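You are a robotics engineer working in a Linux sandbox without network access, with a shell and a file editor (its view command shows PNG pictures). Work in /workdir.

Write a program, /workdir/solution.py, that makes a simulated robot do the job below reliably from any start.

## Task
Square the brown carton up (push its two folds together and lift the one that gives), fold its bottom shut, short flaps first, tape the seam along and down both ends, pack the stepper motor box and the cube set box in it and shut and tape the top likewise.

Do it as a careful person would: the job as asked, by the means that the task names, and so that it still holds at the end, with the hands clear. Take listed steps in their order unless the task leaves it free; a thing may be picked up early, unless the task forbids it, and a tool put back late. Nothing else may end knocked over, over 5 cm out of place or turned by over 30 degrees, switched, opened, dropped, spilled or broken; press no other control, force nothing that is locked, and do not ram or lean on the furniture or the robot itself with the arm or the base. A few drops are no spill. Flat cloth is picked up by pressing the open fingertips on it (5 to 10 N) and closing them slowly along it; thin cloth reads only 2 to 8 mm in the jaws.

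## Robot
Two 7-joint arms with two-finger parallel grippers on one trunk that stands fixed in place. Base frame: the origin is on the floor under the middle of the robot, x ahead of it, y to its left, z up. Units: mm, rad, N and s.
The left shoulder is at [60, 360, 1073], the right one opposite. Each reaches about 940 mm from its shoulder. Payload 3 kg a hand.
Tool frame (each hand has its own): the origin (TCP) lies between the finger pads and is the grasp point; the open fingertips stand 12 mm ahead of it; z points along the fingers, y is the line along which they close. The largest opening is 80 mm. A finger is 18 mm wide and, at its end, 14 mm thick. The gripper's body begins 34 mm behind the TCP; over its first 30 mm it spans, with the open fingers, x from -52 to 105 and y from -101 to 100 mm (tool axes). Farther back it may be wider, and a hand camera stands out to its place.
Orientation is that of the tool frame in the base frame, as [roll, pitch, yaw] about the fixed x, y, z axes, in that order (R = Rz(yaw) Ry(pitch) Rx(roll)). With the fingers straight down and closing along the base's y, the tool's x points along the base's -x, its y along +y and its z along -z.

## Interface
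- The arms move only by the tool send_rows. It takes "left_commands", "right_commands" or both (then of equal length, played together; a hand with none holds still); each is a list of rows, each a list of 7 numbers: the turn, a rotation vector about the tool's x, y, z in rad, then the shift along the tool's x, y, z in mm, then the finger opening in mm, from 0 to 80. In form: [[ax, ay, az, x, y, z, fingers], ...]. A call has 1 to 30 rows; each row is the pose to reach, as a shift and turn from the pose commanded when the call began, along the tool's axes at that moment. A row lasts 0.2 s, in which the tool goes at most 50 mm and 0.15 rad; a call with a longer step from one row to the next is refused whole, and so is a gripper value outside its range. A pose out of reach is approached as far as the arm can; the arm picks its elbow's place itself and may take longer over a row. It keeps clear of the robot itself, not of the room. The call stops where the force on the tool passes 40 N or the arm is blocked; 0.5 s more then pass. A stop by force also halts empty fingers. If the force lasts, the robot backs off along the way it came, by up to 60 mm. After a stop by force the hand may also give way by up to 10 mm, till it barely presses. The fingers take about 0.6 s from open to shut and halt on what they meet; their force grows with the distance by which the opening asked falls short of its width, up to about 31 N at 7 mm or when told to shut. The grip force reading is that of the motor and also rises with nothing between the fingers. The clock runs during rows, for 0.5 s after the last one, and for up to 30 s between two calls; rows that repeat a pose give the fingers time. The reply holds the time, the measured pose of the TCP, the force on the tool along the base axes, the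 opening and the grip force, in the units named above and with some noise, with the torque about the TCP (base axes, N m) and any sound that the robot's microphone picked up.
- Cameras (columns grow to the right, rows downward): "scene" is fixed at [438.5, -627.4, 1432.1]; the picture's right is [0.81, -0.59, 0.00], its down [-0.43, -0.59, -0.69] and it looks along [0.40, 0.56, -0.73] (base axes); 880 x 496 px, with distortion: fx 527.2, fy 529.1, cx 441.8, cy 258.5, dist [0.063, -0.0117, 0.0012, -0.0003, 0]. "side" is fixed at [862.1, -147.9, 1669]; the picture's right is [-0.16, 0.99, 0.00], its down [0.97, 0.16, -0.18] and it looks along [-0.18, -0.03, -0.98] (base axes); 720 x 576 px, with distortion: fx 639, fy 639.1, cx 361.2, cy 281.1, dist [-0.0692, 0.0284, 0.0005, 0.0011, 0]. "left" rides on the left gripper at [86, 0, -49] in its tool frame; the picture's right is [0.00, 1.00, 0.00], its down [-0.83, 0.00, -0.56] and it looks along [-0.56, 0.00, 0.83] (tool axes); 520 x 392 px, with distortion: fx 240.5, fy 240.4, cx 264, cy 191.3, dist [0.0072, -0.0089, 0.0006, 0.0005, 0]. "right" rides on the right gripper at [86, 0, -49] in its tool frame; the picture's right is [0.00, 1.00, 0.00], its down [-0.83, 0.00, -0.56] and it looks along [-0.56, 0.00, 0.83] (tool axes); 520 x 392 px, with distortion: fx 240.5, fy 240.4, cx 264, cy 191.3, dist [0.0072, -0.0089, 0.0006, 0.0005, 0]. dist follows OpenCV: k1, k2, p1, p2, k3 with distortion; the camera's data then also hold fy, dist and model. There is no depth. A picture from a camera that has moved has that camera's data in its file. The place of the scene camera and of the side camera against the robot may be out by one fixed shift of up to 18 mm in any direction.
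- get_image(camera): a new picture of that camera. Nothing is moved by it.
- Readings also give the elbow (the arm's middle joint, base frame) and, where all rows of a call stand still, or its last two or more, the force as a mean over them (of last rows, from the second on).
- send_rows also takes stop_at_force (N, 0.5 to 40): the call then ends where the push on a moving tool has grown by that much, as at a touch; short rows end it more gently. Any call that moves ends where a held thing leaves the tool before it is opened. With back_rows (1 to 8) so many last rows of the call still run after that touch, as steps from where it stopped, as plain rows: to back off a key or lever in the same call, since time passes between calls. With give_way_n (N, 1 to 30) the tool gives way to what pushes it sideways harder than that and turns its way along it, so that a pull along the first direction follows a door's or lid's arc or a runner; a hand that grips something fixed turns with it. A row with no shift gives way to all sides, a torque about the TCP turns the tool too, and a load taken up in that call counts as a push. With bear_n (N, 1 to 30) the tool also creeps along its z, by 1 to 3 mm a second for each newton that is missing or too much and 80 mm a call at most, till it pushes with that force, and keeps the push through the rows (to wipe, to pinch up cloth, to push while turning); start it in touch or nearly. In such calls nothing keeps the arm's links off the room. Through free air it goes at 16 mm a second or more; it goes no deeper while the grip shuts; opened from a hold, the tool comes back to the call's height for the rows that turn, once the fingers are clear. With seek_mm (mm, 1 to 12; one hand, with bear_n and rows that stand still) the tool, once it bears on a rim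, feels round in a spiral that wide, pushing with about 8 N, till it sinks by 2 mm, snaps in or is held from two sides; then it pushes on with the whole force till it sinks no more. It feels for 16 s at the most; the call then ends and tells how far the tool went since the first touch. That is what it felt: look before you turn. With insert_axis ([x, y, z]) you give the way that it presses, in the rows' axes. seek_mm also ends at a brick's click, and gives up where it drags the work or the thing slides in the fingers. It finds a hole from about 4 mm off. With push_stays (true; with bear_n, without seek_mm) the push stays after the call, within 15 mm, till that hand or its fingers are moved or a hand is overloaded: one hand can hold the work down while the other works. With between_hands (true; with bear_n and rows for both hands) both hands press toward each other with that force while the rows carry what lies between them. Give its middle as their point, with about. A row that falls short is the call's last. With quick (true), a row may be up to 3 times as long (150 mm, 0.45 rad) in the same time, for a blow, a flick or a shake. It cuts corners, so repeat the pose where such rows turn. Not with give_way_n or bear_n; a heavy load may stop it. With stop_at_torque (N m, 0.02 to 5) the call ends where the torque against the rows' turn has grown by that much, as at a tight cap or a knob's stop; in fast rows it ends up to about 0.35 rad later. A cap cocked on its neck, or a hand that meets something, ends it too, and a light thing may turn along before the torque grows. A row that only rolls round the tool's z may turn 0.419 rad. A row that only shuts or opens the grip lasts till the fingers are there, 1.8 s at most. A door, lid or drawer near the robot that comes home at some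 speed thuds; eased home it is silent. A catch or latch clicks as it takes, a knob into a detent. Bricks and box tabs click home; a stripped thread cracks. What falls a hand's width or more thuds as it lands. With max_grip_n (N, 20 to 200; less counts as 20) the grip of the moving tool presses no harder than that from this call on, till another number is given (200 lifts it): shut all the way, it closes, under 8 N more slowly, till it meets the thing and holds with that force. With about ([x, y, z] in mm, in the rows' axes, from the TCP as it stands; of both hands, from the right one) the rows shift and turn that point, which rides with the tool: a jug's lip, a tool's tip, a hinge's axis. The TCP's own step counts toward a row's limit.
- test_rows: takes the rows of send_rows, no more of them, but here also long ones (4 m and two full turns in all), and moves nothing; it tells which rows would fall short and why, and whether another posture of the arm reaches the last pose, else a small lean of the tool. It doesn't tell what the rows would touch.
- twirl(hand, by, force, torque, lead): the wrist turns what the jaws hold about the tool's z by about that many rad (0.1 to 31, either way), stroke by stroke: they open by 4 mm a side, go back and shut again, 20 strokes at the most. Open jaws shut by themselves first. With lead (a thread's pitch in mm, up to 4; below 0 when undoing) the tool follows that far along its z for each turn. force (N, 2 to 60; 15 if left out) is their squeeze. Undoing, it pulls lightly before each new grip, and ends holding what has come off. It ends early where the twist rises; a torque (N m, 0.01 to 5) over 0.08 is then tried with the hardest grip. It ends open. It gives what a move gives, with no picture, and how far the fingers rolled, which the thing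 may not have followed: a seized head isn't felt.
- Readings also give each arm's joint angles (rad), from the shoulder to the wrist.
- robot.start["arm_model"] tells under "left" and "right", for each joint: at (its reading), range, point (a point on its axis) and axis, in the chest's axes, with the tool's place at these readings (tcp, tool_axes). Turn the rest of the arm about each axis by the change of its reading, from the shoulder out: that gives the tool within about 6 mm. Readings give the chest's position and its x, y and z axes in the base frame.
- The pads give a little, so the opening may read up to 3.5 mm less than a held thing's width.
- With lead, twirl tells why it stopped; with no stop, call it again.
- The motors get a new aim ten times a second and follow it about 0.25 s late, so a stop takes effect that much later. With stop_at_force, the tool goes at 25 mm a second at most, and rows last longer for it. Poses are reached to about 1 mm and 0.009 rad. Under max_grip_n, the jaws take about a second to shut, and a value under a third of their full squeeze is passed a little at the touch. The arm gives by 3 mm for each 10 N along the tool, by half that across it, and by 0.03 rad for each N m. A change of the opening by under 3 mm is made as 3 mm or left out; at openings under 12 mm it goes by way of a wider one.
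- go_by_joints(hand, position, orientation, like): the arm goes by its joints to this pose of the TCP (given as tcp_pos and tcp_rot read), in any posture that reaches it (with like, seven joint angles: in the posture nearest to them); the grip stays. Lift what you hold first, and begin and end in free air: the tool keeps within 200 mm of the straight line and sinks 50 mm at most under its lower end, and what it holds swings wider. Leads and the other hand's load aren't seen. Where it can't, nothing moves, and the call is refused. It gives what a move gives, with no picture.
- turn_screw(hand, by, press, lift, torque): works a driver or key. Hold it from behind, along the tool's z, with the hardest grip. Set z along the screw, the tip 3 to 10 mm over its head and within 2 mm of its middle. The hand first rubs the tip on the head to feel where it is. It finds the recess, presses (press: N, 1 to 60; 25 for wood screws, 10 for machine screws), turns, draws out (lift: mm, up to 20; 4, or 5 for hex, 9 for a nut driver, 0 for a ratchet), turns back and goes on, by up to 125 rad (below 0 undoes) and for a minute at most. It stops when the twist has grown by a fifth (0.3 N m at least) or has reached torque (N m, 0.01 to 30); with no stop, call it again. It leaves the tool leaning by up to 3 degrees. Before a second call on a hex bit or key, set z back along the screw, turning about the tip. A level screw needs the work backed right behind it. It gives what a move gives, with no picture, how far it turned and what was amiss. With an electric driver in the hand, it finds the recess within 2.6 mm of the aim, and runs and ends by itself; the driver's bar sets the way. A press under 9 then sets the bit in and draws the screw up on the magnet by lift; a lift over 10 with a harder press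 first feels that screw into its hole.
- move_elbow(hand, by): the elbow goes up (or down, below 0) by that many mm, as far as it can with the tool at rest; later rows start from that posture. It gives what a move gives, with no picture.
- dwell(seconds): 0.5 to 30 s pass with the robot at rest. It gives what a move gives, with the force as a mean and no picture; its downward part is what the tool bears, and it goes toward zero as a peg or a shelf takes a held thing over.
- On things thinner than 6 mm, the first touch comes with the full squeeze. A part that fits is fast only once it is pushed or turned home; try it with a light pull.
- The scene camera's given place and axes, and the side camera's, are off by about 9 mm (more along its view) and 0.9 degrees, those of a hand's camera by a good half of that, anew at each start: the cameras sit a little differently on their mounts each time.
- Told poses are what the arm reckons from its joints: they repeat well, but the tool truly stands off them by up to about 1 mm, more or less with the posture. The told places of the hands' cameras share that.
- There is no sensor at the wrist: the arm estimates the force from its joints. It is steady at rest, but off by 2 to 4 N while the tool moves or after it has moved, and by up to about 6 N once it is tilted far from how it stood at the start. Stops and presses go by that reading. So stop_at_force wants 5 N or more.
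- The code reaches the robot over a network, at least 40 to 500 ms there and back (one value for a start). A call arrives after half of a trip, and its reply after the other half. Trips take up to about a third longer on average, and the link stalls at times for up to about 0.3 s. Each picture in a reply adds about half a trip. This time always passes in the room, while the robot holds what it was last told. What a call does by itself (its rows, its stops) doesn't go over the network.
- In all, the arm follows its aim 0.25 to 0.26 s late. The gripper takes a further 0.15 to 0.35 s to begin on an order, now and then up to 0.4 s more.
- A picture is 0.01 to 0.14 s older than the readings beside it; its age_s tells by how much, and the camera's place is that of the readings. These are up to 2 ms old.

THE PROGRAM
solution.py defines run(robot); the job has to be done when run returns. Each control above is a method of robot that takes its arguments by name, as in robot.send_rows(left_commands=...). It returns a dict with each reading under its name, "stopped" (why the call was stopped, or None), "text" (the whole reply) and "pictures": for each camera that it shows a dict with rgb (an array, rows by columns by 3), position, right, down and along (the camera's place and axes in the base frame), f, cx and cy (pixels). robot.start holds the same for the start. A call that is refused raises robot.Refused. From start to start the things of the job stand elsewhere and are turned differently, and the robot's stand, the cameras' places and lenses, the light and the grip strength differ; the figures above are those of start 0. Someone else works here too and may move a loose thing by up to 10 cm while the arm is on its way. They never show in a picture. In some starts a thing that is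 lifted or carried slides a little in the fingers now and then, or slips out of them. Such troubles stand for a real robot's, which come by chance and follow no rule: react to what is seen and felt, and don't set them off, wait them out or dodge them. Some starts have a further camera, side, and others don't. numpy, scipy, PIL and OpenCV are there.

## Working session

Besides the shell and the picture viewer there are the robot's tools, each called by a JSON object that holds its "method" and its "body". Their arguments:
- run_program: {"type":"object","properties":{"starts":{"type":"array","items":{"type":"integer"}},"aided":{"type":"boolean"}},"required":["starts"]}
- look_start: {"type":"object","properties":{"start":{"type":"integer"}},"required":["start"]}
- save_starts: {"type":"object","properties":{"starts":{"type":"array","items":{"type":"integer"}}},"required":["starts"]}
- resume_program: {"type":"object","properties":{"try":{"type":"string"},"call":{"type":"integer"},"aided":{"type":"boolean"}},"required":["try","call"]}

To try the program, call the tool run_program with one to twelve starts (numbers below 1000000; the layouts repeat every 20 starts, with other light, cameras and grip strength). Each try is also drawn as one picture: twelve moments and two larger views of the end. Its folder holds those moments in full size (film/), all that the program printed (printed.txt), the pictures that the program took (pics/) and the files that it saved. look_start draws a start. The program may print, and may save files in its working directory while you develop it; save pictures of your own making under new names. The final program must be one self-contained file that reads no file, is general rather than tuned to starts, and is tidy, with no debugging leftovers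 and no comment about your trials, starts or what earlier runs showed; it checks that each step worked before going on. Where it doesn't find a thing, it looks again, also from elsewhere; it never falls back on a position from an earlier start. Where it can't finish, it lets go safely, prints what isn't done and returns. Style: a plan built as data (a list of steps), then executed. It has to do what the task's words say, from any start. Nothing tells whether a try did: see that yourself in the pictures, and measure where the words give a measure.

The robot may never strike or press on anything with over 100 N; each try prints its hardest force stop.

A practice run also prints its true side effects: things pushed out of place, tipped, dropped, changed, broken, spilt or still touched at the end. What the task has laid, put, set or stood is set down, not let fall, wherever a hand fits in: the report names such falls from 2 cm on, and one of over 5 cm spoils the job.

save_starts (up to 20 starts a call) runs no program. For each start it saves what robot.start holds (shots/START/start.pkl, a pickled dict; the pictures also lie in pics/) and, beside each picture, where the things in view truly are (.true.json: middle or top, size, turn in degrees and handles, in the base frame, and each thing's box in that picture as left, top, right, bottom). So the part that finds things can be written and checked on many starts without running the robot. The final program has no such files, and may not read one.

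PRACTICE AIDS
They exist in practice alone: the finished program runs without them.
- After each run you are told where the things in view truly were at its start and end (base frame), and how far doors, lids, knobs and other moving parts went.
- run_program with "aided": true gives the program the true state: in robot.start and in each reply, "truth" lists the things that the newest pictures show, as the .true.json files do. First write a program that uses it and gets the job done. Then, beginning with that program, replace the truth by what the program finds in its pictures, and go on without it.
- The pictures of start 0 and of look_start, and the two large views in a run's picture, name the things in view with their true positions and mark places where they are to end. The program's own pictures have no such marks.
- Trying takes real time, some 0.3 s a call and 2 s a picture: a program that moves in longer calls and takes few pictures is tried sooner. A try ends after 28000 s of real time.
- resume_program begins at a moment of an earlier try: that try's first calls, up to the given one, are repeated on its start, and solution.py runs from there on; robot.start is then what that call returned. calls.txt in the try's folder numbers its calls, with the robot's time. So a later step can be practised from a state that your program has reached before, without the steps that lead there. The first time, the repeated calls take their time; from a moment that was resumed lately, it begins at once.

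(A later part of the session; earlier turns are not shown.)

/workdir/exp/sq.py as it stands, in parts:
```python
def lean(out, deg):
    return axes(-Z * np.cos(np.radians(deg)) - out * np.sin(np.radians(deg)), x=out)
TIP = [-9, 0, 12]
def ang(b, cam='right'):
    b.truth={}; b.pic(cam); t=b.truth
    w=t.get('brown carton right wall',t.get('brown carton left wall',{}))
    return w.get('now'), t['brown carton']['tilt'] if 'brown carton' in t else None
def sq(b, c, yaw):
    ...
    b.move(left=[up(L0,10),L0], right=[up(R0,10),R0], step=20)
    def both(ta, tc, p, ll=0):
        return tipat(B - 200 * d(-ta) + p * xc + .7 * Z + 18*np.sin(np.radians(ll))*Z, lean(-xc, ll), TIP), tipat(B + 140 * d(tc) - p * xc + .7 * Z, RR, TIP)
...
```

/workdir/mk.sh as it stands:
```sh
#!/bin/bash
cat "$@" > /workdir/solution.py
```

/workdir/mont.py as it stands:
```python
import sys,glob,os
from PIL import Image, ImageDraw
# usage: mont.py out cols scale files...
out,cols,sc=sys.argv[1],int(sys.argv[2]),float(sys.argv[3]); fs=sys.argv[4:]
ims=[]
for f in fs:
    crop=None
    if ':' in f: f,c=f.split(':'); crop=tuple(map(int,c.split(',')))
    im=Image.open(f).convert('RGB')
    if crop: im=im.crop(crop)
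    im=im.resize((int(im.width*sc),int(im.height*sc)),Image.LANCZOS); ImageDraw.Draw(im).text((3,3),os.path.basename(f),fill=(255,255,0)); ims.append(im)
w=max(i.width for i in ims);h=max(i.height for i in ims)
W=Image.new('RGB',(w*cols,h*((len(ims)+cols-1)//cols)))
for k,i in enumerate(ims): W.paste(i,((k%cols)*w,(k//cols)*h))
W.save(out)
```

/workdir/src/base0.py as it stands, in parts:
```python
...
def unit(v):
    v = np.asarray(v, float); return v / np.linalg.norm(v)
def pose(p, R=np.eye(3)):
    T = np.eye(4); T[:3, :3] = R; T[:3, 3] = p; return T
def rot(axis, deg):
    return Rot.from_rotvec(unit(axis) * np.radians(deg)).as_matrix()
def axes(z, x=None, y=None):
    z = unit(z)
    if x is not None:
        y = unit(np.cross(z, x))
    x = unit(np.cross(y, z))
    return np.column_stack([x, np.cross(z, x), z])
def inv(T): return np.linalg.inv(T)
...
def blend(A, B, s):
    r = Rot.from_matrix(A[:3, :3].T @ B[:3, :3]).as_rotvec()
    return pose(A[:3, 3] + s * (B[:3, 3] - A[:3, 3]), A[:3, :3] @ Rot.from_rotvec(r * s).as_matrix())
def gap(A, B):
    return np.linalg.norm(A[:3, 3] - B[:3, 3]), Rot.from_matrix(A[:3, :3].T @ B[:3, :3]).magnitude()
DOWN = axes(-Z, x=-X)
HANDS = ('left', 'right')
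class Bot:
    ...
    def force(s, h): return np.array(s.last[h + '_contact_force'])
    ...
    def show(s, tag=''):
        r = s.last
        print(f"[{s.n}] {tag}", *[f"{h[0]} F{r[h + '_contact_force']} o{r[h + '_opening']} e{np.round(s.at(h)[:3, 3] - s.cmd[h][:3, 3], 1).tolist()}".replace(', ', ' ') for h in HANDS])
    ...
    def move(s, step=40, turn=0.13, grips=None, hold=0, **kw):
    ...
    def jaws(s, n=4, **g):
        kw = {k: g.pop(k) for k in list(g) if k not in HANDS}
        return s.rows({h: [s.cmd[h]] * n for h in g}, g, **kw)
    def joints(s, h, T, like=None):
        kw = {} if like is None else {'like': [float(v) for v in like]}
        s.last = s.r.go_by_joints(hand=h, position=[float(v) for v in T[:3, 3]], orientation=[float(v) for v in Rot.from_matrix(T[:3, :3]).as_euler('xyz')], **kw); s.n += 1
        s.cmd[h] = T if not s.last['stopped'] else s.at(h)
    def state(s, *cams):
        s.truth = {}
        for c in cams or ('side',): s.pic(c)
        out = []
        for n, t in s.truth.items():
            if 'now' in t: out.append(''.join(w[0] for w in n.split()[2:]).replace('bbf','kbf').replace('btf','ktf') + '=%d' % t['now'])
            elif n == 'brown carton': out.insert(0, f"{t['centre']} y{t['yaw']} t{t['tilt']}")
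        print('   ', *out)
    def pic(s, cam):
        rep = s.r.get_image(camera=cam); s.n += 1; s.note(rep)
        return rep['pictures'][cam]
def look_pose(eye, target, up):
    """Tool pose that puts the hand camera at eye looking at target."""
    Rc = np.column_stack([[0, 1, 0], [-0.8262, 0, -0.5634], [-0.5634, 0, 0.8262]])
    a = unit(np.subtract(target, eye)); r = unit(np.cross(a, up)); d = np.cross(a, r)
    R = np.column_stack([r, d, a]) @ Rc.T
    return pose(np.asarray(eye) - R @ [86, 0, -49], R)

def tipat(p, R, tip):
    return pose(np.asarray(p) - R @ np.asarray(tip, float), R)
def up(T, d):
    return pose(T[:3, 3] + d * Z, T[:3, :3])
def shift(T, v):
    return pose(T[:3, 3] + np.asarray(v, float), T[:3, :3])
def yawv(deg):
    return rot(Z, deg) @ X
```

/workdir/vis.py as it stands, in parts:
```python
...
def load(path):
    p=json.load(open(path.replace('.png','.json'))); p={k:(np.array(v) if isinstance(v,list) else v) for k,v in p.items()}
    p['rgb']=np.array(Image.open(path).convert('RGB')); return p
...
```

```bash
cd /workdir
cat > src/kin.py <<'EOF'
class Arm:
    """Kinematics of one arm, from the model that the robot gives."""

    def __init__(self, start, hand):
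        m = start['arm_model'][hand]
        chest = np.array(start['chest position'])
        self.q0 = np.array(m['at']); self.range = np.array(m['range'])
        self.points = np.array(m['point']) + chest
        self.axes = np.array([unit(a) for a in m['axis']])
        self.tool = pose(np.array(m['tcp']) + chest, Rot.from_matrix(np.array(m['tool_axes']).T).as_matrix())
        self.K = np.array([np.cross(np.eye(3), a) for a in self.axes]); self.K2 = self.K @ self.K

    def forward(self, q):
        d = (q - self.q0)[:, None, None]
        turns = np.eye(3) + np.sin(d) * self.K + (1 - np.cos(d)) * self.K2
        R, t = np.eye(3), np.zeros(3); P, A = np.empty((7, 3)), np.empty((7, 3))
        for i in range(7):
            P[i], A[i] = R @ self.points[i] + t, R @ self.axes[i]
            R = R @ turns[i]; t = P[i] - R @ self.points[i]
        return pose(t, R) @ self.tool, P, A

    def solve(self, T, q, steps=30, pull=0.0):
        q = np.array(q, float); lo, hi = self.range.T.copy(); lo[3] = 0.8
        for _ in range(steps):
            F, P, A = self.forward(q)
            e = np.r_[(T[:3, 3] - F[:3, 3]) / 300, Rot.from_matrix(T[:3, :3] @ F[:3, :3].T).as_rotvec()]
            if np.abs(e).max() < 1e-3: break
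            J = np.vstack([np.cross(A, F[:3, 3] - P).T / 300, A.T])
            free = np.ones(7)
            for _ in range(3):
                Jf = J * free; Ji = Jf.T @ np.linalg.inv(Jf @ Jf.T + 1e-3 * np.eye(6))
                dq = Ji @ e
                if pull: dq += pull * free * ((np.eye(7) - Ji @ Jf) @ (((lo + hi) / 2 - q) / (hi - lo) * 2) ** 3)
                stuck = ((q <= lo + 1e-6) & (dq < 0)) | ((q >= hi - 1e-6) & (dq > 0))
                if not stuck.any(): break
                free[stuck] = 0
            q = np.clip(q + dq * min(1, 0.3 / (np.abs(dq).max() + 1e-9)), lo, hi)
        return q, np.abs(e).max() < 5e-3
EOF
cat > loc.py <<'EOF'
import pickle
exec(open('/workdir/src/base0.py').read()); exec(open('/workdir/src/kin.py').read())
np.set_printoptions(precision=2,suppress=True,linewidth=160)
S=pickle.load(open('/workdir/shots/15/start.pkl','rb'))
ARM={h:Arm(S,h) for h in HANDS}
def follow(h,Ts,q=None,pr=True,pull=.3):
    a=ARM[h]; q=a.q0 if q is None else q; cur=a.forward(q)[0]; allok=True
    for T in Ts:
        n=max(1,int(max(gap(cur,T)[0]/30,gap(cur,T)[1]/.1))); ok=True
        for i in range(n):
            q,o=a.solve(blend(cur,T,(i+1)/n),q,pull=pull); ok&=o
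        cur=T; P=a.forward(q)[1]; allok&=ok
        if pr: print(h[0],'ok ' if ok else ('via' if o else 'BAD'),T[:3,3].round(),q,'elb',P[3].round(),'wr',P[4].round())
    return q,allok
EOF
cat > exp/gun.py <<'EOF'
ROLLER = np.array([141.5, -50.5, 0])
def gun_grip(gx, pitch):
    """tool pose in the gun frame"""
    return pose([gx, -17, 0], rot(Y, -pitch) @ DOWN)
def gun_at(roller, travel, lam):
    """gun pose: roller centre, travel direction, lean of the handle toward the travel (deg)"""
    x = -(Z * np.cos(np.radians(lam)) + travel * np.sin(np.radians(lam)))
    z = np.cross(Z, travel)
    R = np.column_stack([x, np.cross(z, x), z])
    return pose(np.asarray(roller) - R @ ROLLER, R)
EOF
python3 -c "
exec(open('loc.py').read()); exec(open('exp/gun.py').read())
G=pose([850,-500,769],rot(Z,8))
for pitch in (0,30):
  for trav in (180,150):
    print('pitch',pitch,'trav',trav)
    g=gun_grip(-60,pitch); t=yawv(trav); c=np.array([660,0,0])
    print(gun_at([0,0,0],t,0)[:3,:3].round(2).tolist())
    follow('right',[up(G@g,100),G@g,up(G@g,250)]+[gun_at(c-t*s+Z*z,t,l)@g for s,z,l in((115,950,0),(115,860,-15),(100,920,0),(-100,920,45),(-115,860,60),(115,790,-15),(-115,790,60))])
"
```

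```text
pitch 0 trav 180
[[-0.0, 1.0, -0.0], [-0.0, -0.0, -1.0], [-1.0, 0.0, 0.0]]
r ok  [ 793. -525.  869.] [-0.19  0.87 -0.05  1.26  0.05  1.   -0.38] elb [ 349. -419. 1213.] wr [ 707. -504. 1076.]
r ok  [ 793. -525.  769.] [-0.19  1.05 -0.04  1.21  0.05  0.88 -0.38] elb [ 369. -424. 1158.] wr [ 707. -504.  976.]
r ok  [ 793. -525. 1019.] [-0.19  0.73 -0.05  1.13  0.03  1.29 -0.38] elb [ 326. -416. 1254.] wr [ 707. -505. 1226.]
r via [ 808.   -0. 1152.] [-0.14  0.95  0.7   1.05  1.13  1.11  1.29] elb [ 358. -347. 1205.] wr [ 724. -207. 1176.]
r BAD [ 860.   -0. 1046.] [-0.22  1.56  1.47  0.8   0.12  0.97  1.76] elb [ 386. -348. 1070.] wr [ 752. -207. 1053.]
r ok  [ 794.   -0. 1122.] [-0.19  0.93  0.73  1.18  1.16  1.08  1.19] elb [ 355. -360. 1214.] wr [ 711. -207. 1154.]
r ok  [ 441.    0. 1086.] [-0.68 -0.23  1.09  2.55  2.    1.46 -0.07] elb [  80. -282. 1390.] wr [ 384. -207. 1153.]
r ok  [387.   0. 990.] [-0.63  0.1   1.1   2.66  1.98  1.3  -0.69] elb [ 158. -340. 1384.] wr [ 356. -207. 1072.]
r BAD [860.  -0. 976.] [-0.22  1.65  1.47  0.8   0.1   0.96  1.68] elb [ 385. -349. 1040.] wr [ 748. -208.  992.]
r ok  [387.   0. 920.] [-0.61  0.56  1.04  2.58  1.83  1.04 -0.95] elb [ 267. -418. 1319.] wr [ 378. -207. 1007.]
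pitch 0 trav 150
[[-0.0, 0.87, -0.5], [-0.0, -0.5, -0.87], [-1.0, 0.0, 0.0]]
r ok  [ 793. -525.  869.] [-0.19  0.87 -0.05  1.26  0.05  1.   -0.38] elb [ 349. -419. 1213.] wr [ 707. -504. 1076.]
r ok  [ 793. -525.  769.] [-0.19  1.05 -0.04  1.21  0.05  0.88 -0.38] elb [ 369. -424. 1158.] wr [ 707. -504.  976.]
r ok  [ 793. -525. 1019.] [-0.19  0.73 -0.05  1.13  0.03  1.29 -0.38] elb [ 326. -416. 1254.] wr [ 707. -505. 1226.]
r via [ 789.  -74. 1152.] [-0.42  0.6   0.86  1.62  1.75  0.63  0.8 ] elb [ 289. -393. 1304.] wr [ 630. -222. 1213.]
r ok  [ 833. -100. 1046.] [-0.38  0.87  0.81  1.48  1.63  0.66  0.98] elb [ 340. -407. 1234.] wr [ 679. -250. 1112.]
r ok  [ 776.  -67. 1122.] [-0.48  0.66  0.96  1.68  1.78  0.59  0.69] elb [ 296. -407. 1294.] wr [ 624. -218. 1190.]
r ok  [ 471.  109. 1086.] [-0.36  0.05  1.17  2.34  2.8   0.81 -0.6 ] elb [ 133. -306. 1387.] wr [ 353.  -62. 1173.]
r ok  [424. 136. 990.] [-0.4   0.7   1.26  2.38  2.86  0.9  -1.55] elb [ 295. -375. 1299.] wr [ 357.  -64. 1067.]
r ok  [ 833. -100.  976.] [-0.42  1.04  0.88  1.45  1.56  0.63  0.87] elb [ 359. -423. 1187.] wr [ 686. -254. 1048.]
r ok  [424. 136. 920.] [-0.19  0.74  1.    2.36  2.78  1.05 -1.5 ] elb [ 314. -337. 1277.] wr [354. -62. 999.]
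pitch 30 trav 180
[[-0.0, 1.0, -0.0], [-0.0, -0.0, -1.0], [-1.0, 0.0, 0.0]]
r ok  [ 793. -525.  869.] [-0.42  0.73  0.23  1.73  0.26  0.22 -0.67] elb [ 315. -453. 1254.] wr [ 624. -494. 1014.]
r ok  [ 793. -525.  769.] [-0.42  0.96  0.25  1.63  0.28  0.1  -0.74] elb [ 346. -466. 1190.] wr [ 627. -489.  916.]
r ok  [ 793. -525. 1019.] [-0.34  0.48  0.13  1.71  0.29  0.48 -0.61] elb [ 268. -424. 1316.] wr [ 622. -498. 1162.]
r ok  [ 808.   -0. 1152.] [0.22 0.86 0.11 0.84 0.98 1.25 1.61] elb [ 344. -289. 1218.] wr [ 720. -181. 1252.]
r BAD [ 860.   -0. 1046.] [-0.16  1.27  1.09  0.8   0.05  1.1   1.96] elb [ 381. -337. 1130.] wr [ 749. -201. 1131.]
r via [ 794.   -0. 1122.] [0.07 0.79 0.38 1.06 0.83 1.11 1.55] elb [ 336. -312. 1241.] wr [ 705. -179. 1226.]
r ok  [ 441.    0. 1086.] [ 0.08 -0.34  0.59  2.56  2.12  0.67  0.05] elb [  16. -317. 1394.] wr [ 311. -135. 1210.]
r ok  [387.   0. 990.] [ 0.05 -0.23  0.72  2.74  2.64  0.85 -0.69] elb [  46. -306. 1395.] wr [ 275. -145. 1120.]
r BAD [860.  -0. 976.] [-0.14  1.33  1.03  0.8   0.1   1.06  1.88] elb [ 384. -334. 1106.] wr [ 751. -198. 1073.]
r via [387.   0. 920.] [-0.47  0.14  1.16  2.71  2.67  0.93 -1.05] elb [ 162. -327. 1382.] wr [ 303. -158. 1057.]
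pitch 30 trav 150
[[-0.0, 0.87, -0.5], [-0.0, -0.5, -0.87], [-1.0, 0.0, 0.0]]
r ok  [ 793. -525.  869.] [-0.42  0.73  0.23  1.73  0.26  0.22 -0.67] elb [ 315. -453. 1254.] wr [ 624. -494. 1014.]
r ok  [ 793. -525.  769.] [-0.42  0.96  0.25  1.63  0.28  0.1  -0.74] elb [ 346. -466. 1190.] wr [ 627. -489.  916.]
r ok  [ 793. -525. 1019.] [-0.34  0.48  0.13  1.71  0.29  0.48 -0.61] elb [ 268. -424. 1316.] wr [ 622. -498. 1162.]
r ok  [ 789.  -74. 1152.] [0.25 0.42 0.06 1.56 1.2  0.66 1.58] elb [ 256. -305. 1329.] wr [ 623. -186. 1254.]
r ok  [ 833. -100. 1046.] [0.18 0.69 0.04 1.36 1.27 0.85 1.66] elb [ 319. -310. 1265.] wr [ 690. -228. 1162.]
r ok  [ 776.  -67. 1122.] [0.29 0.41 0.04 1.62 1.29 0.63 1.49] elb [ 252. -299. 1330.] wr [ 612. -175. 1231.]
r ok  [ 471.  109. 1086.] [ 2.35  0.73 -1.5   2.12  2.71  0.22  0.31] elb [ -33. -149. 1304.] wr [ 278.   62. 1191.]
r ok  [424. 136. 990.] [ 2.45  1.47 -1.42  2.16  2.86  0.28  0.68] elb [-131.  -96. 1093.] wr [ 205.   95. 1023.]
r ok  [ 833. -100.  976.] [ 0.51  0.83 -0.46  1.36  1.65  1.03  1.52] elb [ 325. -252. 1231.] wr [ 695. -225. 1102.]
r BAD [424. 136. 920.] [ 2.47  1.73 -1.33  2.12  2.86  0.3   0.95] elb [-131. -104. 1004.] wr [204.  88. 937.]
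```

```bash
cd /workdir; cat > exp/e8.py <<'EOF'
def run(robot):
    b = Bot(robot)
    G = pose([850, -500, 769], rot(Z, 8)); g = gun_grip(-46, 0)
    def gs(tag, cams=('left',)):
        b.truth = {}
        for c in cams: b.pic(c)
        t = b.truth.get('red tape gun', {}); Gc = b.at('right') @ inv(g)
        r = b.last
        print(b.n, tag, r['right_contact_force'], r['right_wrist_torque'], r['right_opening'], r['right_grasp_force'], 'roller', (Gc @ [*ROLLER, 1])[:3].round(), 'dG', np.round(np.array(t.get('centre', [np.nan]*3)) - Gc[:3, 3]), [l for l in r['text'].split('\n') if 'sound' in l or 'hear' in l])
    b.move(right=up(G @ g, 100), grips={'right': 50}); b.move(right=G @ g, step=20); b.jaws(right=0, n=5); gs('grip', ('right',))
    b.move(right=up(G @ g, 30), step=10, hold=2); gs('lift', ('right',))
    b.move(right=up(G @ g, 150)); gs('lift', ('right','side'))
    t = yawv(150); p0 = np.array([740., 90, 752]); n = np.cross(Z, t)
    def at(s, z, lam): return gun_at(p0 + s * t + z * Z, t, lam) @ g
    b.move(left=look_pose(p0 + 50 * t - n * 210 + [0, 0, 130], p0 + 50 * t + 30 * Z, -Z), right=[up(G @ g, 250)])
    b.move(right=at(0, 120, 0)); b.move(right=at(0, 20, 0), step=20, hold=2); gs('above', ('left', 'right', 'scene'))
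    b.move(right=at(0, -20, 0), step=3, stop_at_force=6); gs('touch')
    z0 = ((b.at('right') @ inv(g)) @ [*ROLLER, 1])[2] - 752; print(z0)
    b.move(right=at(0, z0 - 4, 0), step=3, hold=2); gs('press')
    for s in (10, 40, 80):
        b.move(right=at(s, z0 - 4, 0), step=5, hold=2); gs(f's{s}')
    b.move(right=at(110, z0 + 30, 0), step=5, hold=2); gs('up', ('left','right'))
    for lam in (-30, -60, -80):
        b.move(right=at(130, z0 + 70, lam), step=15, hold=2); gs(f'lam{lam}')
    b.move(right=at(150, z0 + 90, -80), step=5, hold=2); gs('pull', ('left','right'))
EOF
./mk.sh src/base0.py exp/gun.py exp/e8.py; python3 -c "
exec(open('loc.py').read()); exec(open('exp/gun.py').read())
G = pose([850, -500, 769], rot(Z, 8)); g = gun_grip(-46, 0)
t = yawv(150); p0 = np.array([740., 90, 752]); n = np.cross(Z, t)
def at(s, z, lam): return gun_at(p0 + s * t + z * Z, t, lam) @ g
follow('left',[look_pose(p0 + 50 * t - n * 210 + [0, 0, 130], p0 + 50 * t + 30 * Z, -Z)])
follow('right',[G@g,up(G@g,250),at(0,120,0),at(0,0,0),at(110,30,0),at(130,70,-60),at(130,70,-80)])
"
```

```text
l ok  [752. 211. 883.] [-0.14  0.88  0.35  1.28  0.23  1.24 -2.08] elb [ 354.  374. 1213.] wr [ 719.  308. 1083.]
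r ok  [ 807. -523.  769.] [-0.2   1.11 -0.03  1.11  0.03  0.93 -0.37] elb [ 373. -425. 1140.] wr [ 721. -503.  976.]
r ok  [ 807. -523. 1019.] [-0.2   0.8  -0.03  1.01  0.02  1.34 -0.36] elb [ 337. -418. 1235.] wr [ 721. -504. 1226.]
r ok  [ 769.   73. 1060.] [-0.13  0.87  0.86  1.43  1.97  0.46  0.44] elb [ 342. -333. 1236.] wr [ 633.  -87. 1139.]
r ok  [769.  73. 940.] [-0.1   1.08  0.81  1.39  1.98  0.56  0.27] elb [ 369. -331. 1173.] wr [ 645.  -94. 1024.]
r ok  [674. 128. 970.] [-0.14  0.94  0.91  1.65  2.33  0.57 -0.04] elb [ 351. -334. 1218.] wr [ 574.  -53. 1057.]
r ok  [783.  65. 887.] [-0.13  1.25  0.88  1.29  1.83  0.53  1.31] elb [ 382. -337. 1122.] wr [ 659. -102.  972.]
r ok  [792.  60. 822.] [-0.07  1.39  0.82  1.15  1.76  0.6   1.7 ] elb [ 384. -321. 1075.] wr [ 666. -106.  906.]
```

{"method": "run_program", "body": {"starts": [15], "aided": true}}

```text
start 15: the program ran to its end; ended at 46 s after 37 calls; force stops 0; side effects: kit gun is still touched; kit carton left top is still touched; picture: runs/009_start15/film.png
truly, at the start (base frame, mm): brown carton middle [693.0, -51.0, 742.0], turned -97.0 degrees; stepper motor box middle [727.0, 267.0, 765.0], turned -92.0 degrees; brown carton inside top [653.0, -46.0, 813.0], turned -97.0 degrees; cube set box middle [880.0, 78.0, 755.0], turned 52.0 degrees; brown carton back bottom flap middle [595.0, -180.0, 751.0], turned to 0.0 degrees (shut 90.0, open 0.0); brown carton back wall middle [675.0, -190.0, 751.0], turned to 178.0 degrees (shut 90.0, open 0.0); brown carton right wall middle [672.0, -220.0, 744.0], turned to 2.0 degrees (shut 90.0, open 0.0); brown carton back top flap middle [756.0, -200.0, 751.0], turned to 0.0 degrees (shut 90.0, open 0.0); brown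 carton front bottom flap middle [612.0, -41.0, 742.0], turned to 0.0 degrees (shut 90.0, open 0.0); brown carton right top flap middle [749.0, -229.0, 744.0], turned to -0.0 degrees (shut 90.0, open 0.0); brown carton left bottom flap middle [619.0, -12.0, 748.0], turned to 0.0 degrees (shut 90.0, open 0.0); brown carton left wall middle [696.0, -21.0, 748.0], turned to 2.0 degrees (shut 90.0, open 0.0); brown carton front top flap middle [773.0, -61.0, 742.0], turned to 0.0 degrees (shut 90.0, open 0.0); brown carton left top flap middle [773.0, -31.0, 748.0], turned to 0.0 degrees (shut 90.0, open 0.0)
truly, at the end (base frame, mm): stepper motor box middle [727.0, 267.0, 765.0], turned -92.0 degrees; brown carton inside top [631.0, -40.0, 813.0], turned -98.0 degrees; cube set box middle [880.0, 78.0, 755.0], turned 52.0 degrees; red tape gun middle [742.0, 87.0, 821.0], turned 151.0 degrees; brown carton left top flap middle [751.0, -25.0, 748.0], turned to 0.4 degrees (shut 90.0, open 0.0); brown carton front top flap middle [751.0, -55.0, 742.0], turned to -0.0 degrees (shut 90.0, open 0.0); brown carton left wall middle [674.0, -15.0, 748.0], turned to 2.0 degrees (shut 90.0, open 0.0); brown carton left bottom flap middle [598.0, -5.0, 748.0], turned to 0.0 degrees (shut 90.0, open 0.0); brown carton front bottom flap middle [590.0, -34.0, 742.0], turned to 0.0 degrees (shut 90.0, open 0.0); brown carton back top flap middle [733.0, -194.0, 750.0], turned to 0.0 degrees (shut 90.0, open 0.0); brown carton back wall middle [652.0, -184.0, 751.0], turned to 178.0 degrees (shut 90.0, open 0.0); brown carton right top flap middle [725.0, -224.0, 744.0], turned to 0.1 degrees (shut 90.0, open 0.0); brown carton right wall middle [648.0, -214.0, 744.0], turned to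 2.0 degrees (shut 90.0, open 0.0); brown carton back bottom flap middle [571.0, -173.0, 751.0], turned to 0.0 degrees (shut 90.0, open 0.0); carton leaflet middle [1095.0, -169.0, 873.0], turned -91.0 degrees
truly, parts that move: brown carton back bottom flap turns from 90 (shut) to 0 (open) degrees: 0 at the start, 0 to 0 on the way, 0 at the end; brown carton back wall turns from 90 (shut) to 0 (open) degrees: 178 at the start, 178 to 178 on the way, 178 at the end; brown carton right wall turns from 90 (shut) to 0 (open) degrees: 2 at the start, 2 to 2 on the way, 2 at the end; brown carton back top flap turns from 90 (shut) to 0 (open) degrees: 0 at the start, 0 to 0 on the way, 0 at the end; brown carton front bottom flap turns from 90 (shut) to 0 (open) degrees: 0 at the start, 0 to 0 on the way, 0 at the end; brown carton right top flap turns from 90 (shut) to 0 (open) degrees: -0 at the start, -0 to 0.1 on the way, 0.1 at the end; brown carton left bottom flap turns from 90 (shut) to 0 (open) degrees: 0 at the start, 0 to 0 on the way, 0 at the end; brown carton left wall turns from 90 (shut) to 0 (open) degrees: 2 at the start, 2 to 2 on the way, 2 at the end
4 grip [-2.2, 1.0, 1.7] [-0.04, 0.31, -0.02] 21.8 24.8 roller [ 997. -530.  769.] dG [0. 1. 0.] []
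6 lift [-0.8, -1.2, -5.2] [-0.04, 0.32, 0.0] 21.8 24.9 roller [ 997. -530.  798.] dG [1. 1. 0.] []
9 lift [-1.8, -1.0, -5.3] [0.03, 0.14, -0.04] 21.8 24.6 roller [ 997. -530.  918.] dG [1. 1. 1.] []
15 above [0.9, 1.1, -4.7] [0.24, -0.08, 0.22] 21.8 25.5 roller [740.  90. 772.] dG [-0.  1.  0.] []
stopped: stopped in row 10 (right hand): the force on the tool changed by as much as was asked; the commanded pose now lies on the row's line, as far along as the tool got
17 touch [0.4, 2.8, -3.8] [0.29, 0.07, 0.05] 21.8 25.2 roller [740.  90. 752.] dG [1. 0. 0.] []
-0.32680433690325117
short right 4.3 0.001 time: 26.7|left_tcp_pos: [752.0, 211.6, 883.6]|left_tcp_rot: [3.14, 0.529, 1.047]|left_contact_force: [0.6, 0.2, -2.9]|left_mean force: [0.57, 0.36, -2.84]|left_wrist_torque: [-0.1, 0.03, 0.11]|left_o
19 press [1.9, 2.1, 2.9] [0.35, 0.14, 0.15] 21.8 25.2 roller [739.  90. 752.] dG [1. 0. 1.] []
21 s10 [3.7, -0.6, 10.0] [0.37, 0.18, 0.35] 21.8 25.2 roller [734.  96. 752.] dG [0. 1. 1.] []
23 s40 [3.6, -0.1, 10.7] [0.37, 0.2, 0.37] 21.8 25.1 roller [707. 111. 751.] dG [1. 0. 0.] []
25 s80 [3.4, -1.2, 13.2] [0.3, 0.25, 0.18] 21.8 24.8 roller [673. 130. 752.] dG [-0. -0.  0.] []
short right 5.0 0.007 time: 36.5|left_tcp_pos: [752.1, 211.6, 883.5]|left_tcp_rot: [3.14, 0.529, 1.047]|left_contact_force: [0.3, 0.3, -2.6]|left_mean force: [0.42, 0.26, -2.79]|left_wrist_torque: [-0.06, 0.01, 0.1]|left_o
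28 up [0.2, -0.7, -5.6] [0.51, -0.14, 0.13] 21.8 25.3 roller [645. 145. 777.] dG [1. 0. 1.] []
30 lam-30 [1.0, 3.1, -4.6] [0.21, -0.21, 0.11] 21.8 25.1 roller [629. 154. 821.] dG [0. 0. 0.] []
32 lam-60 [1.7, 2.3, -3.5] [0.06, -0.17, 0.23] 21.8 24.5 roller [628. 154. 821.] dG [ 0. -0.  0.] []
34 lam-80 [2.4, 3.8, 35.0] [-2.61, 0.25, 0.18] 21.8 25.1 roller [633. 155. 836.] dG [-0.  0. -0.] []
37 pull [4.9, -0.2, 6.9] [-1.24, -0.45, 0.67] 21.8 25.5 roller [612. 160. 842.] dG [ 1.  0. -0.] []
```

```bash
cd /workdir; P=runs/009_start15/pics; python3 mont.py tmp/z.png 3 1.15 $(ls $P/*left.png | sed -n '2p;5p;6p;7p;8p;9p;10p;12p') $(ls $P/*right.png | tail -1)
```

```text
(no output)
```

View /workdir/tmp/z.png

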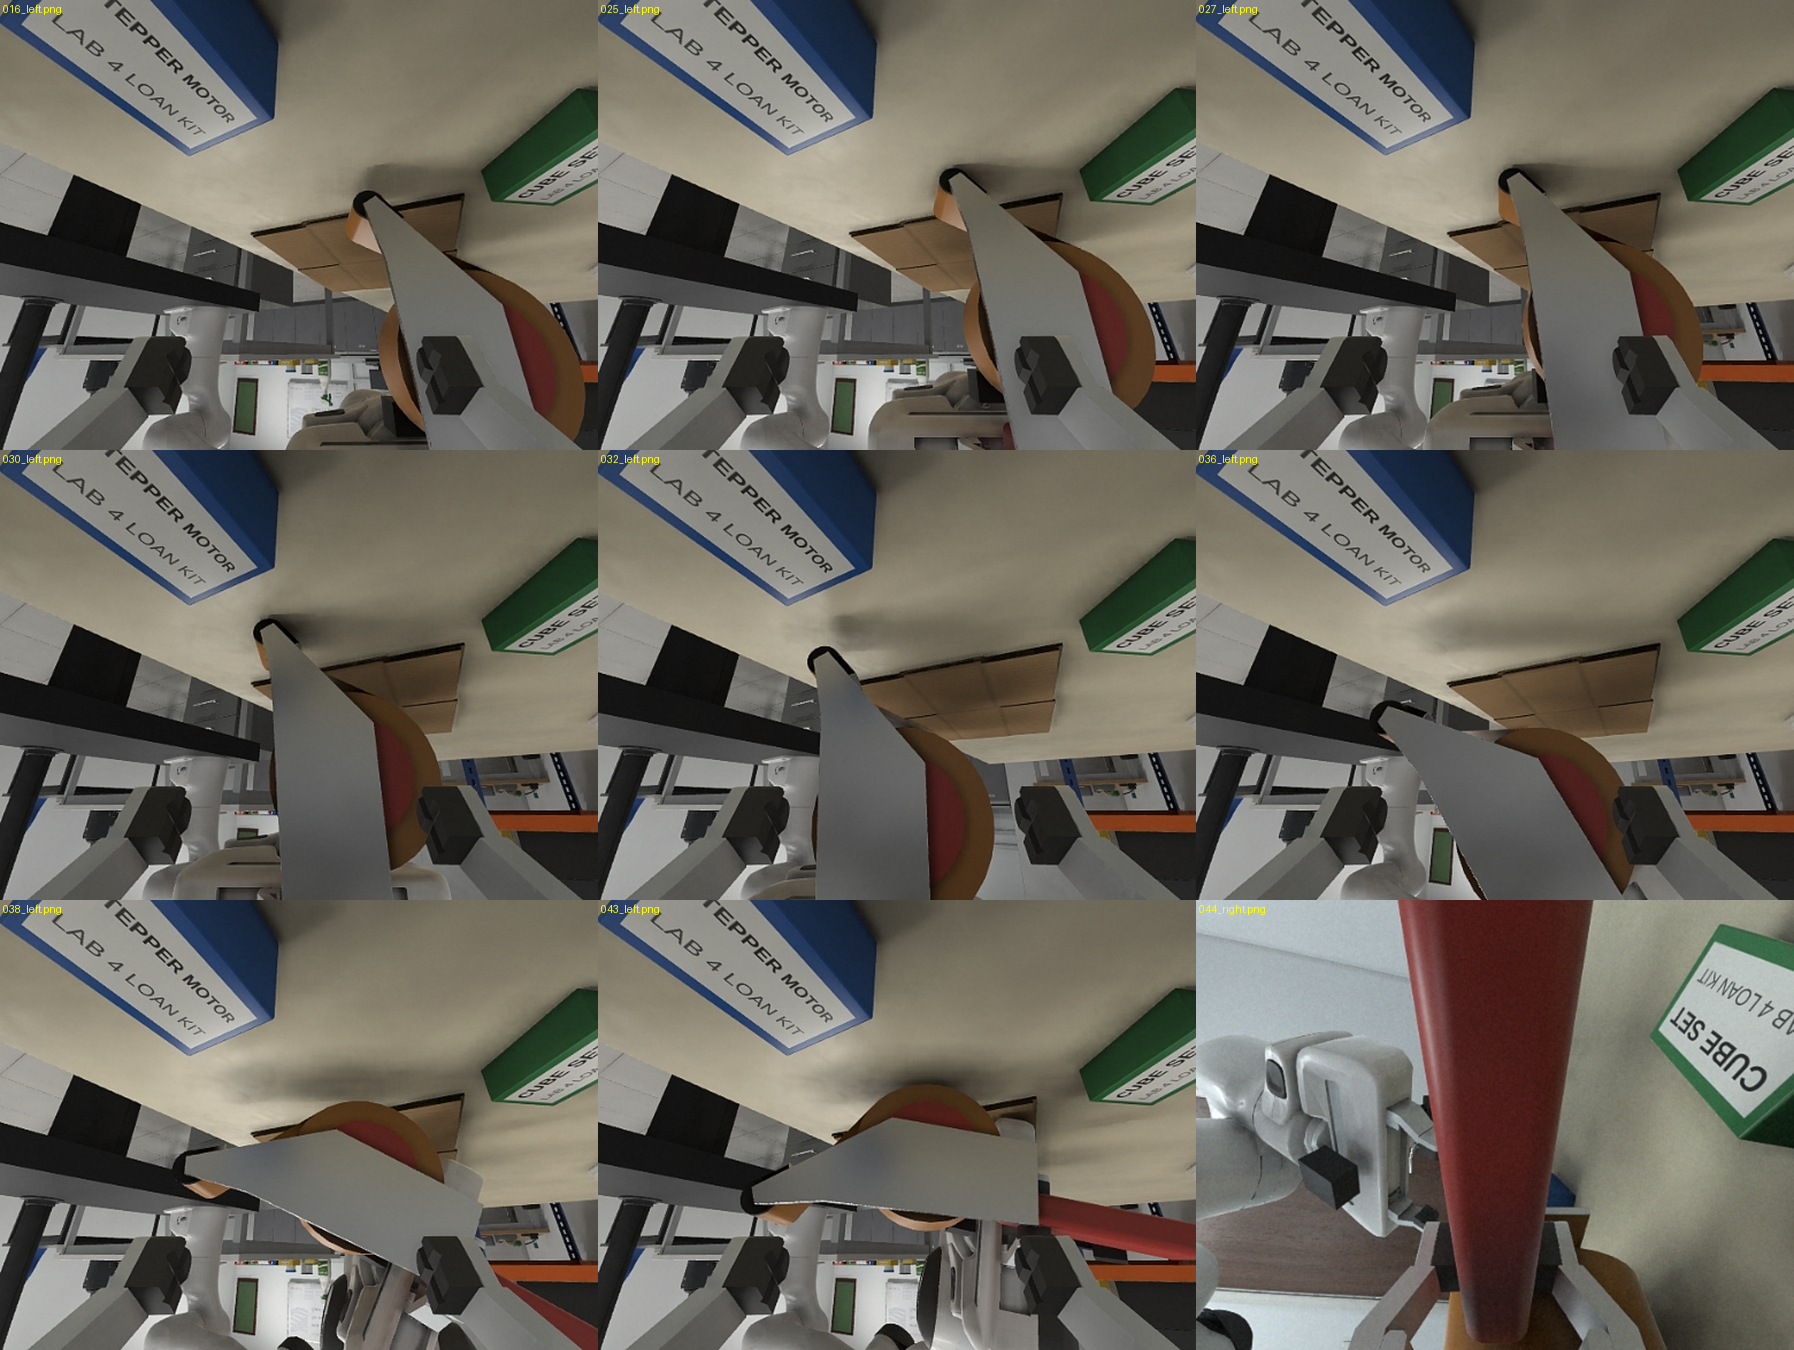

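```bash
cd /workdir
python3 - <<'EOF'
s=open('/workdir/exp/sq.py').read()
s=s[:s.index("    def both(")]+'''    def both(ta, tc, p, ll=0, lr=0, h=0):
        a = B - 200 * d(-ta); cc = B + 140 * d(tc); e = unit(cc - a)
        return tipat(a + p * e + (.7 + h) * Z + (18*np.sin(np.radians(ll)) if ta < 3 else 0)*Z, lean(-xc, ll), TIP), tipat(cc - p * e + (.7 + h) * Z, lean(xc, lr), TIP)
    def go(*ks, quiet=False, **kw):
        ps=[both(*k) for k in ks]
        b.move(left=[p[0] for p in ps], right=[p[1] for p in ps], hold=2, **kw)
        if not quiet: print(ks[-1], ang(b), b.force('left'), b.force('right'))
    go((0,0,14), (4,0,14), step=3, quiet=True); go((10,0,10), (18,0,5), step=4)
    return both, go, xc, A, B
'''
open('/workdir/exp/sq.py','w').write(s)
EOF
cat > exp/e9.py <<'EOF'
def run(robot):
    b = Bot(robot)
    both, go, xc, A, B = sq(b, np.array([693., -51, 740]), -97)
    go((18,12,3,0,0,2),(20,25,2,5,0,2),(24,36,1,10,0,3), step=6)
    go((28,47,0,15,0,3),(32,58,0,20,0,3), step=6); b.pic('scene')
    go((35,70,0,25,5,3),(38,82,0,30,8,3), step=6); b.pic('scene')
    go((40,95,0,36,10,3), step=6); b.pic('scene'); b.pic('left')
    go((38,82,0,30,8,3), step=6)
    go((35,70,0,25,5,3), step=6)
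    go((20,75,0,20,5,3),(5,88,0,20,5,3), step=6)
    go((0,90,-3,20,5,0), step=6)
    b.move(left=shift(b.cmd['left'],-70*xc+10*Z), right=shift(b.cmd['right'],70*xc), step=10); b.state('right','left','scene')
    b.jaws(n=25,right=50); b.state('scene')
EOF
./mk.sh src/base0.py exp/sq.py exp/e9.py
```

```text
(no output)
```

{"method": "run_program", "body": {"starts": [15], "aided": true}}

```text
start 15: the program ran to its end; ended at 45 s after 31 calls; force stops 0; side effects: kit carton back is still touched; kit motor is still touched; picture: runs/010_start15/film.png
truly, at the start (base frame, mm): brown carton middle [693.0, -51.0, 742.0], turned -97.0 degrees; stepper motor box middle [727.0, 267.0, 765.0], turned -92.0 degrees; brown carton inside top [653.0, -46.0, 813.0], turned -97.0 degrees; cube set box middle [880.0, 78.0, 755.0], turned 52.0 degrees; brown carton back bottom flap middle [595.0, -180.0, 751.0], turned to 0.0 degrees (shut 90.0, open 0.0); brown carton back wall middle [675.0, -190.0, 751.0], turned to 178.0 degrees (shut 90.0, open 0.0); brown carton right wall middle [672.0, -220.0, 744.0], turned to 2.0 degrees (shut 90.0, open 0.0); brown carton back top flap middle [756.0, -200.0, 751.0], turned to 0.0 degrees (shut 90.0, open 0.0); brown carton front bottom flap middle [612.0, -41.0, 742.0], turned to 0.0 degrees (shut 90.0, open 0.0); brown carton right top flap middle [749.0, -229.0, 744.0], turned to -0.0 degrees (shut 90.0, open 0.0); brown carton left bottom flap middle [619.0, -12.0, 748.0], turned to 0.0 degrees (shut 90.0, open 0.0); brown carton left wall middle [696.0, -21.0, 748.0], turned to 2.0 degrees (shut 90.0, open 0.0); brown carton front top flap middle [773.0, -61.0, 742.0], turned to 0.0 degrees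 (shut 90.0, open 0.0); brown carton left top flap middle [773.0, -31.0, 748.0], turned to 0.0 degrees (shut 90.0, open 0.0)
truly, at the end (base frame, mm): brown carton middle [688.0, -93.0, 742.0], turned -97.0 degrees; stepper motor box middle [732.0, 291.0, 765.0], turned -96.0 degrees; brown carton inside top [649.0, -88.0, 814.0], turned -97.0 degrees; cube set box middle [880.0, 78.0, 755.0], turned 52.0 degrees; brown carton right wall middle [673.0, -212.0, 811.0], turned to 75.0 degrees (shut 90.0, open 0.0); brown carton back wall middle [683.0, -129.0, 881.0], turned to 105.0 degrees (shut 90.0, open 0.0); brown carton right top flap middle [750.0, -222.0, 811.0], turned to 0.0 degrees (shut 90.0, open 0.0); brown carton right bottom flap middle [596.0, -202.0, 811.0], turned to -0.0 degrees (shut 90.0, open 0.0); brown carton back top flap middle [764.0, -139.0, 881.0], turned to 0.0 degrees (shut 90.0, open 0.0); brown carton back bottom flap middle [603.0, -119.0, 881.0], turned to 0.0 degrees (shut 90.0, open 0.0); brown carton left wall middle [699.0, -10.0, 812.0], turned to 75.0 degrees (shut 90.0, open 0.0); brown carton left bottom flap middle [622.0, 0.0, 812.0], turned to 0.0 degrees (shut 90.0, open 0.0); brown carton left top flap middle [775.0, -20.0, 812.0], turned to 0.0 degrees (shut 90.0, open 0.0); brown carton front top flap middle [769.0, -103.0, 742.0], turned to 0.1 degrees (shut 90.0, open 0.0); brown carton front bottom flap middle [607.0, -83.0, 742.0], turned to 0.0 degrees (shut 90.0, open 0.0); red tape gun middle [850.0, -500.0, 769.0], turned 8.0 degrees
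truly, parts that move: brown carton back bottom flap turns from 90 (shut) to 0 (open) degrees: 0 at the start, 0 to 0 on the way, 0 at the end; brown carton back wall turns from 90 (shut) to 0 (open) degrees: 178 at the start, 45 to 178 on the way, 105 at the end; brown carton right wall turns from 90 (shut) to 0 (open) degrees: 2 at the start, 2 to 135 on the way, 75 at the end; brown carton back top flap turns from 90 (shut) to 0 (open) degrees: 0 at the start, 0 to 0 on the way, 0 at the end; brown carton front bottom flap turns from 90 (shut) to 0 (open) degrees: 0 at the start, 0 to 0 on the way, 0 at the end; brown carton right top flap turns from 90 (shut) to 0 (open) degrees: -0 at the start, -0 to -0 on the way, 0 at the end; brown carton left bottom flap turns from 90 (shut) to 0 (open) degrees: 0 at the start, 0 to 0 on the way, 0 at the end; brown carton left wall turns from 90 (shut) to 0 (open) degrees: 2 at the start, 2 to 135 on the way, 75 at the end
(18, 0, 5) (19.7, 18) [ 2.4 10.9  0.7] [ -2.8 -11.3  -1.8]
(24, 36, 1, 10, 0, 3) (62.1, 24) [ 1.7  3.4 -1.8] [-1.1 -5.3 -2.8]
(32, 58, 0, 20, 0, 3) (91.8, 32) [ 0.8  2.4 -2.7] [-0.6 -2.7 -1.7]
(38, 82, 0, 30, 8, 3) (121.9, 39) [ 1.3  4.2 -1.5] [-1.2 -5.5 -2.3]
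(40, 95, 0, 36, 10, 3) (135.0, 42) [ 2.6 10.5 -1.3] [ -4.1 -11.8  -1.2]
(38, 82, 0, 30, 8, 3) (121.9, 39) [-0.3  1.9 -2.8] [-1.8 -1.9 -5. ]
(35, 70, 0, 25, 5, 3) (106.6, 36) [ 0.7  0.3 -2.1] [-1.7 -0.8 -2.4]
(5, 88, 0, 20, 5, 3) (109.8, 4) [ 0.8  1.5 -3.3] [-2.2 -3.6 -1.5]
(0, 90, -3, 20, 5, 0) (104.0, 0) [ 0.7 -1.4  0.3] [-2.5 -2.6  1.4]
    [688.0, -93.0, 742.0] y-97.0 t0 rw=75 bw=104 rtf=0 rbf=0 ktf=0 kbf=0 lw=75 lbf=0 ltf=0 ftf=0 fbf=0
    [688.0, -93.0, 742.0] y-97.0 t0 rw=75 bw=105 rtf=0 rbf=0 ktf=0 kbf=0 lw=75 lbf=0 ltf=0 ftf=0 fbf=0
```

```bash
cd /workdir
cat > exp/up.py <<'EOF'
def square(b, c, yaw, wait=0):
    both, go, xc, A, B = sq(b, np.array([*c, 740.]), yaw)
    go((18,12,3,0,0,2),(20,25,2,5,0,2),(24,36,1,10,0,3),(28,47,0,15,0,3),(32,58,0,20,0,3),(35,70,0,25,5,3),(38,82,0,30,8,3),(40,93,0,36,10,3), step=8)
    if wait: b.r.dwell(seconds=wait); b.n += 1
    go((38,82,0,30,8,3),(33,67,0,28,5,1),(20,70,0,26,5,0),(8,76,0,24,5,0),(0,78,0,22,5,0), step=8)
    b.move(left=[shift(b.cmd['left'],-20*xc+3*Z), shift(b.cmd['left'],-30*xc+200*Z)], right=[shift(b.cmd['right'],40*xc),shift(b.cmd['right'],50*xc+80*Z)], step=20); b.state('right','scene')
def stand(b, goal, gyaw):
    t = b.truth['brown carton']; xc = yawv(t['yaw']); yb = np.cross(xc, Z)
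    edge = np.array(b.truth['brown carton back wall']['centre']) + 116 * yb
    T = pose(edge - 18 * yb, axes(-yb, x=xc))
    b.move(left=shift(b.cmd['left'],[0,120,0]), right=[shift(pose(T[:3,3], b.cmd['right'][:3,:3]), 120*yb+120*xc+60*Z), shift(T, 70 * yb)], grips={'right': 50}); b.show('pre')
    b.move(right=T, step=20); b.jaws(right=0); b.show('grip')
    g = yawv(gyaw); side = np.cross(Z, g)   # where the back wall goes
    F = pose(np.array([*goal, 740 + 231.5 - 18]) + 70 * side + 18 * g, axes(-Z, x=g))
    b.move(right=[up(T, 30), up(blend(T, F, .5), 90), up(F, 30)], step=30); b.state('scene')
    b.move(right=F, step=10); b.show('down'); b.jaws(right=40); b.move(right=up(F, 70)); b.state('scene', 'right')
EOF
cat > exp/e10.py <<'EOF'
def run(robot):
    b = Bot(robot)
    square(b, (693, -51), -97, 20)
    stand(b, (660, -40), -90)
    print(b.n, {k:v for k,v in b.truth.items() if 'bottom flap' in k})
    piv = {h: np.array(b.truth[f'brown carton {h} bottom flap']['pivot']) for h in HANDS}
    ax = np.array(b.truth['brown carton left bottom flap']['axis']); n = unit(np.cross(ax, Z)); n *= np.sign(n @ (piv['right'] - piv['left']))
    inw = {'left': n, 'right': -n}
    def P(h, a, r, pitch):
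        i = inw[h]; s, c = np.sin(np.radians(a)), np.cos(np.radians(a))
        p = piv[h] + r * (i * s + Z * c) + 3.2 * (-i * c + Z * s)
        return tipat(p, axes(i * np.cos(np.radians(pitch)) - Z * np.sin(np.radians(pitch)), x=Z), [-9, 0, 12])
    def go(*ks, **kw):
        b.move(**{h: [P(h, *k) for k in ks] for h in HANDS}, hold=2, **kw); b.show(str(ks[-1])); b.state('left', 'right')
    b.move(right=shift(b.cmd['right'], [0,-150,0]))
    for h in HANDS: b.joints(h, shift(P(h, -30, 55, 35), [0,0,70]))
    b.jaws(left=0, right=0)
    go((-30, 55, 35)); go((0, 45, 35), (30, 42, 35), (60, 36, 40), (90, 30, 50), step=8); go((60,36,40),(20,42,35),(-10,45,35), step=8)
    go((30, 42, 35), (60, 36, 40), (90, 30, 50), (110, 26, 55), (130, 24, 58), step=6); b.pic('scene'); go((90,30,50),(60,36,40),(20,42,35), step=8)
EOF
./mk.sh src/base0.py exp/sq.py exp/up.py exp/e10.py
```

```text
(no output)
```

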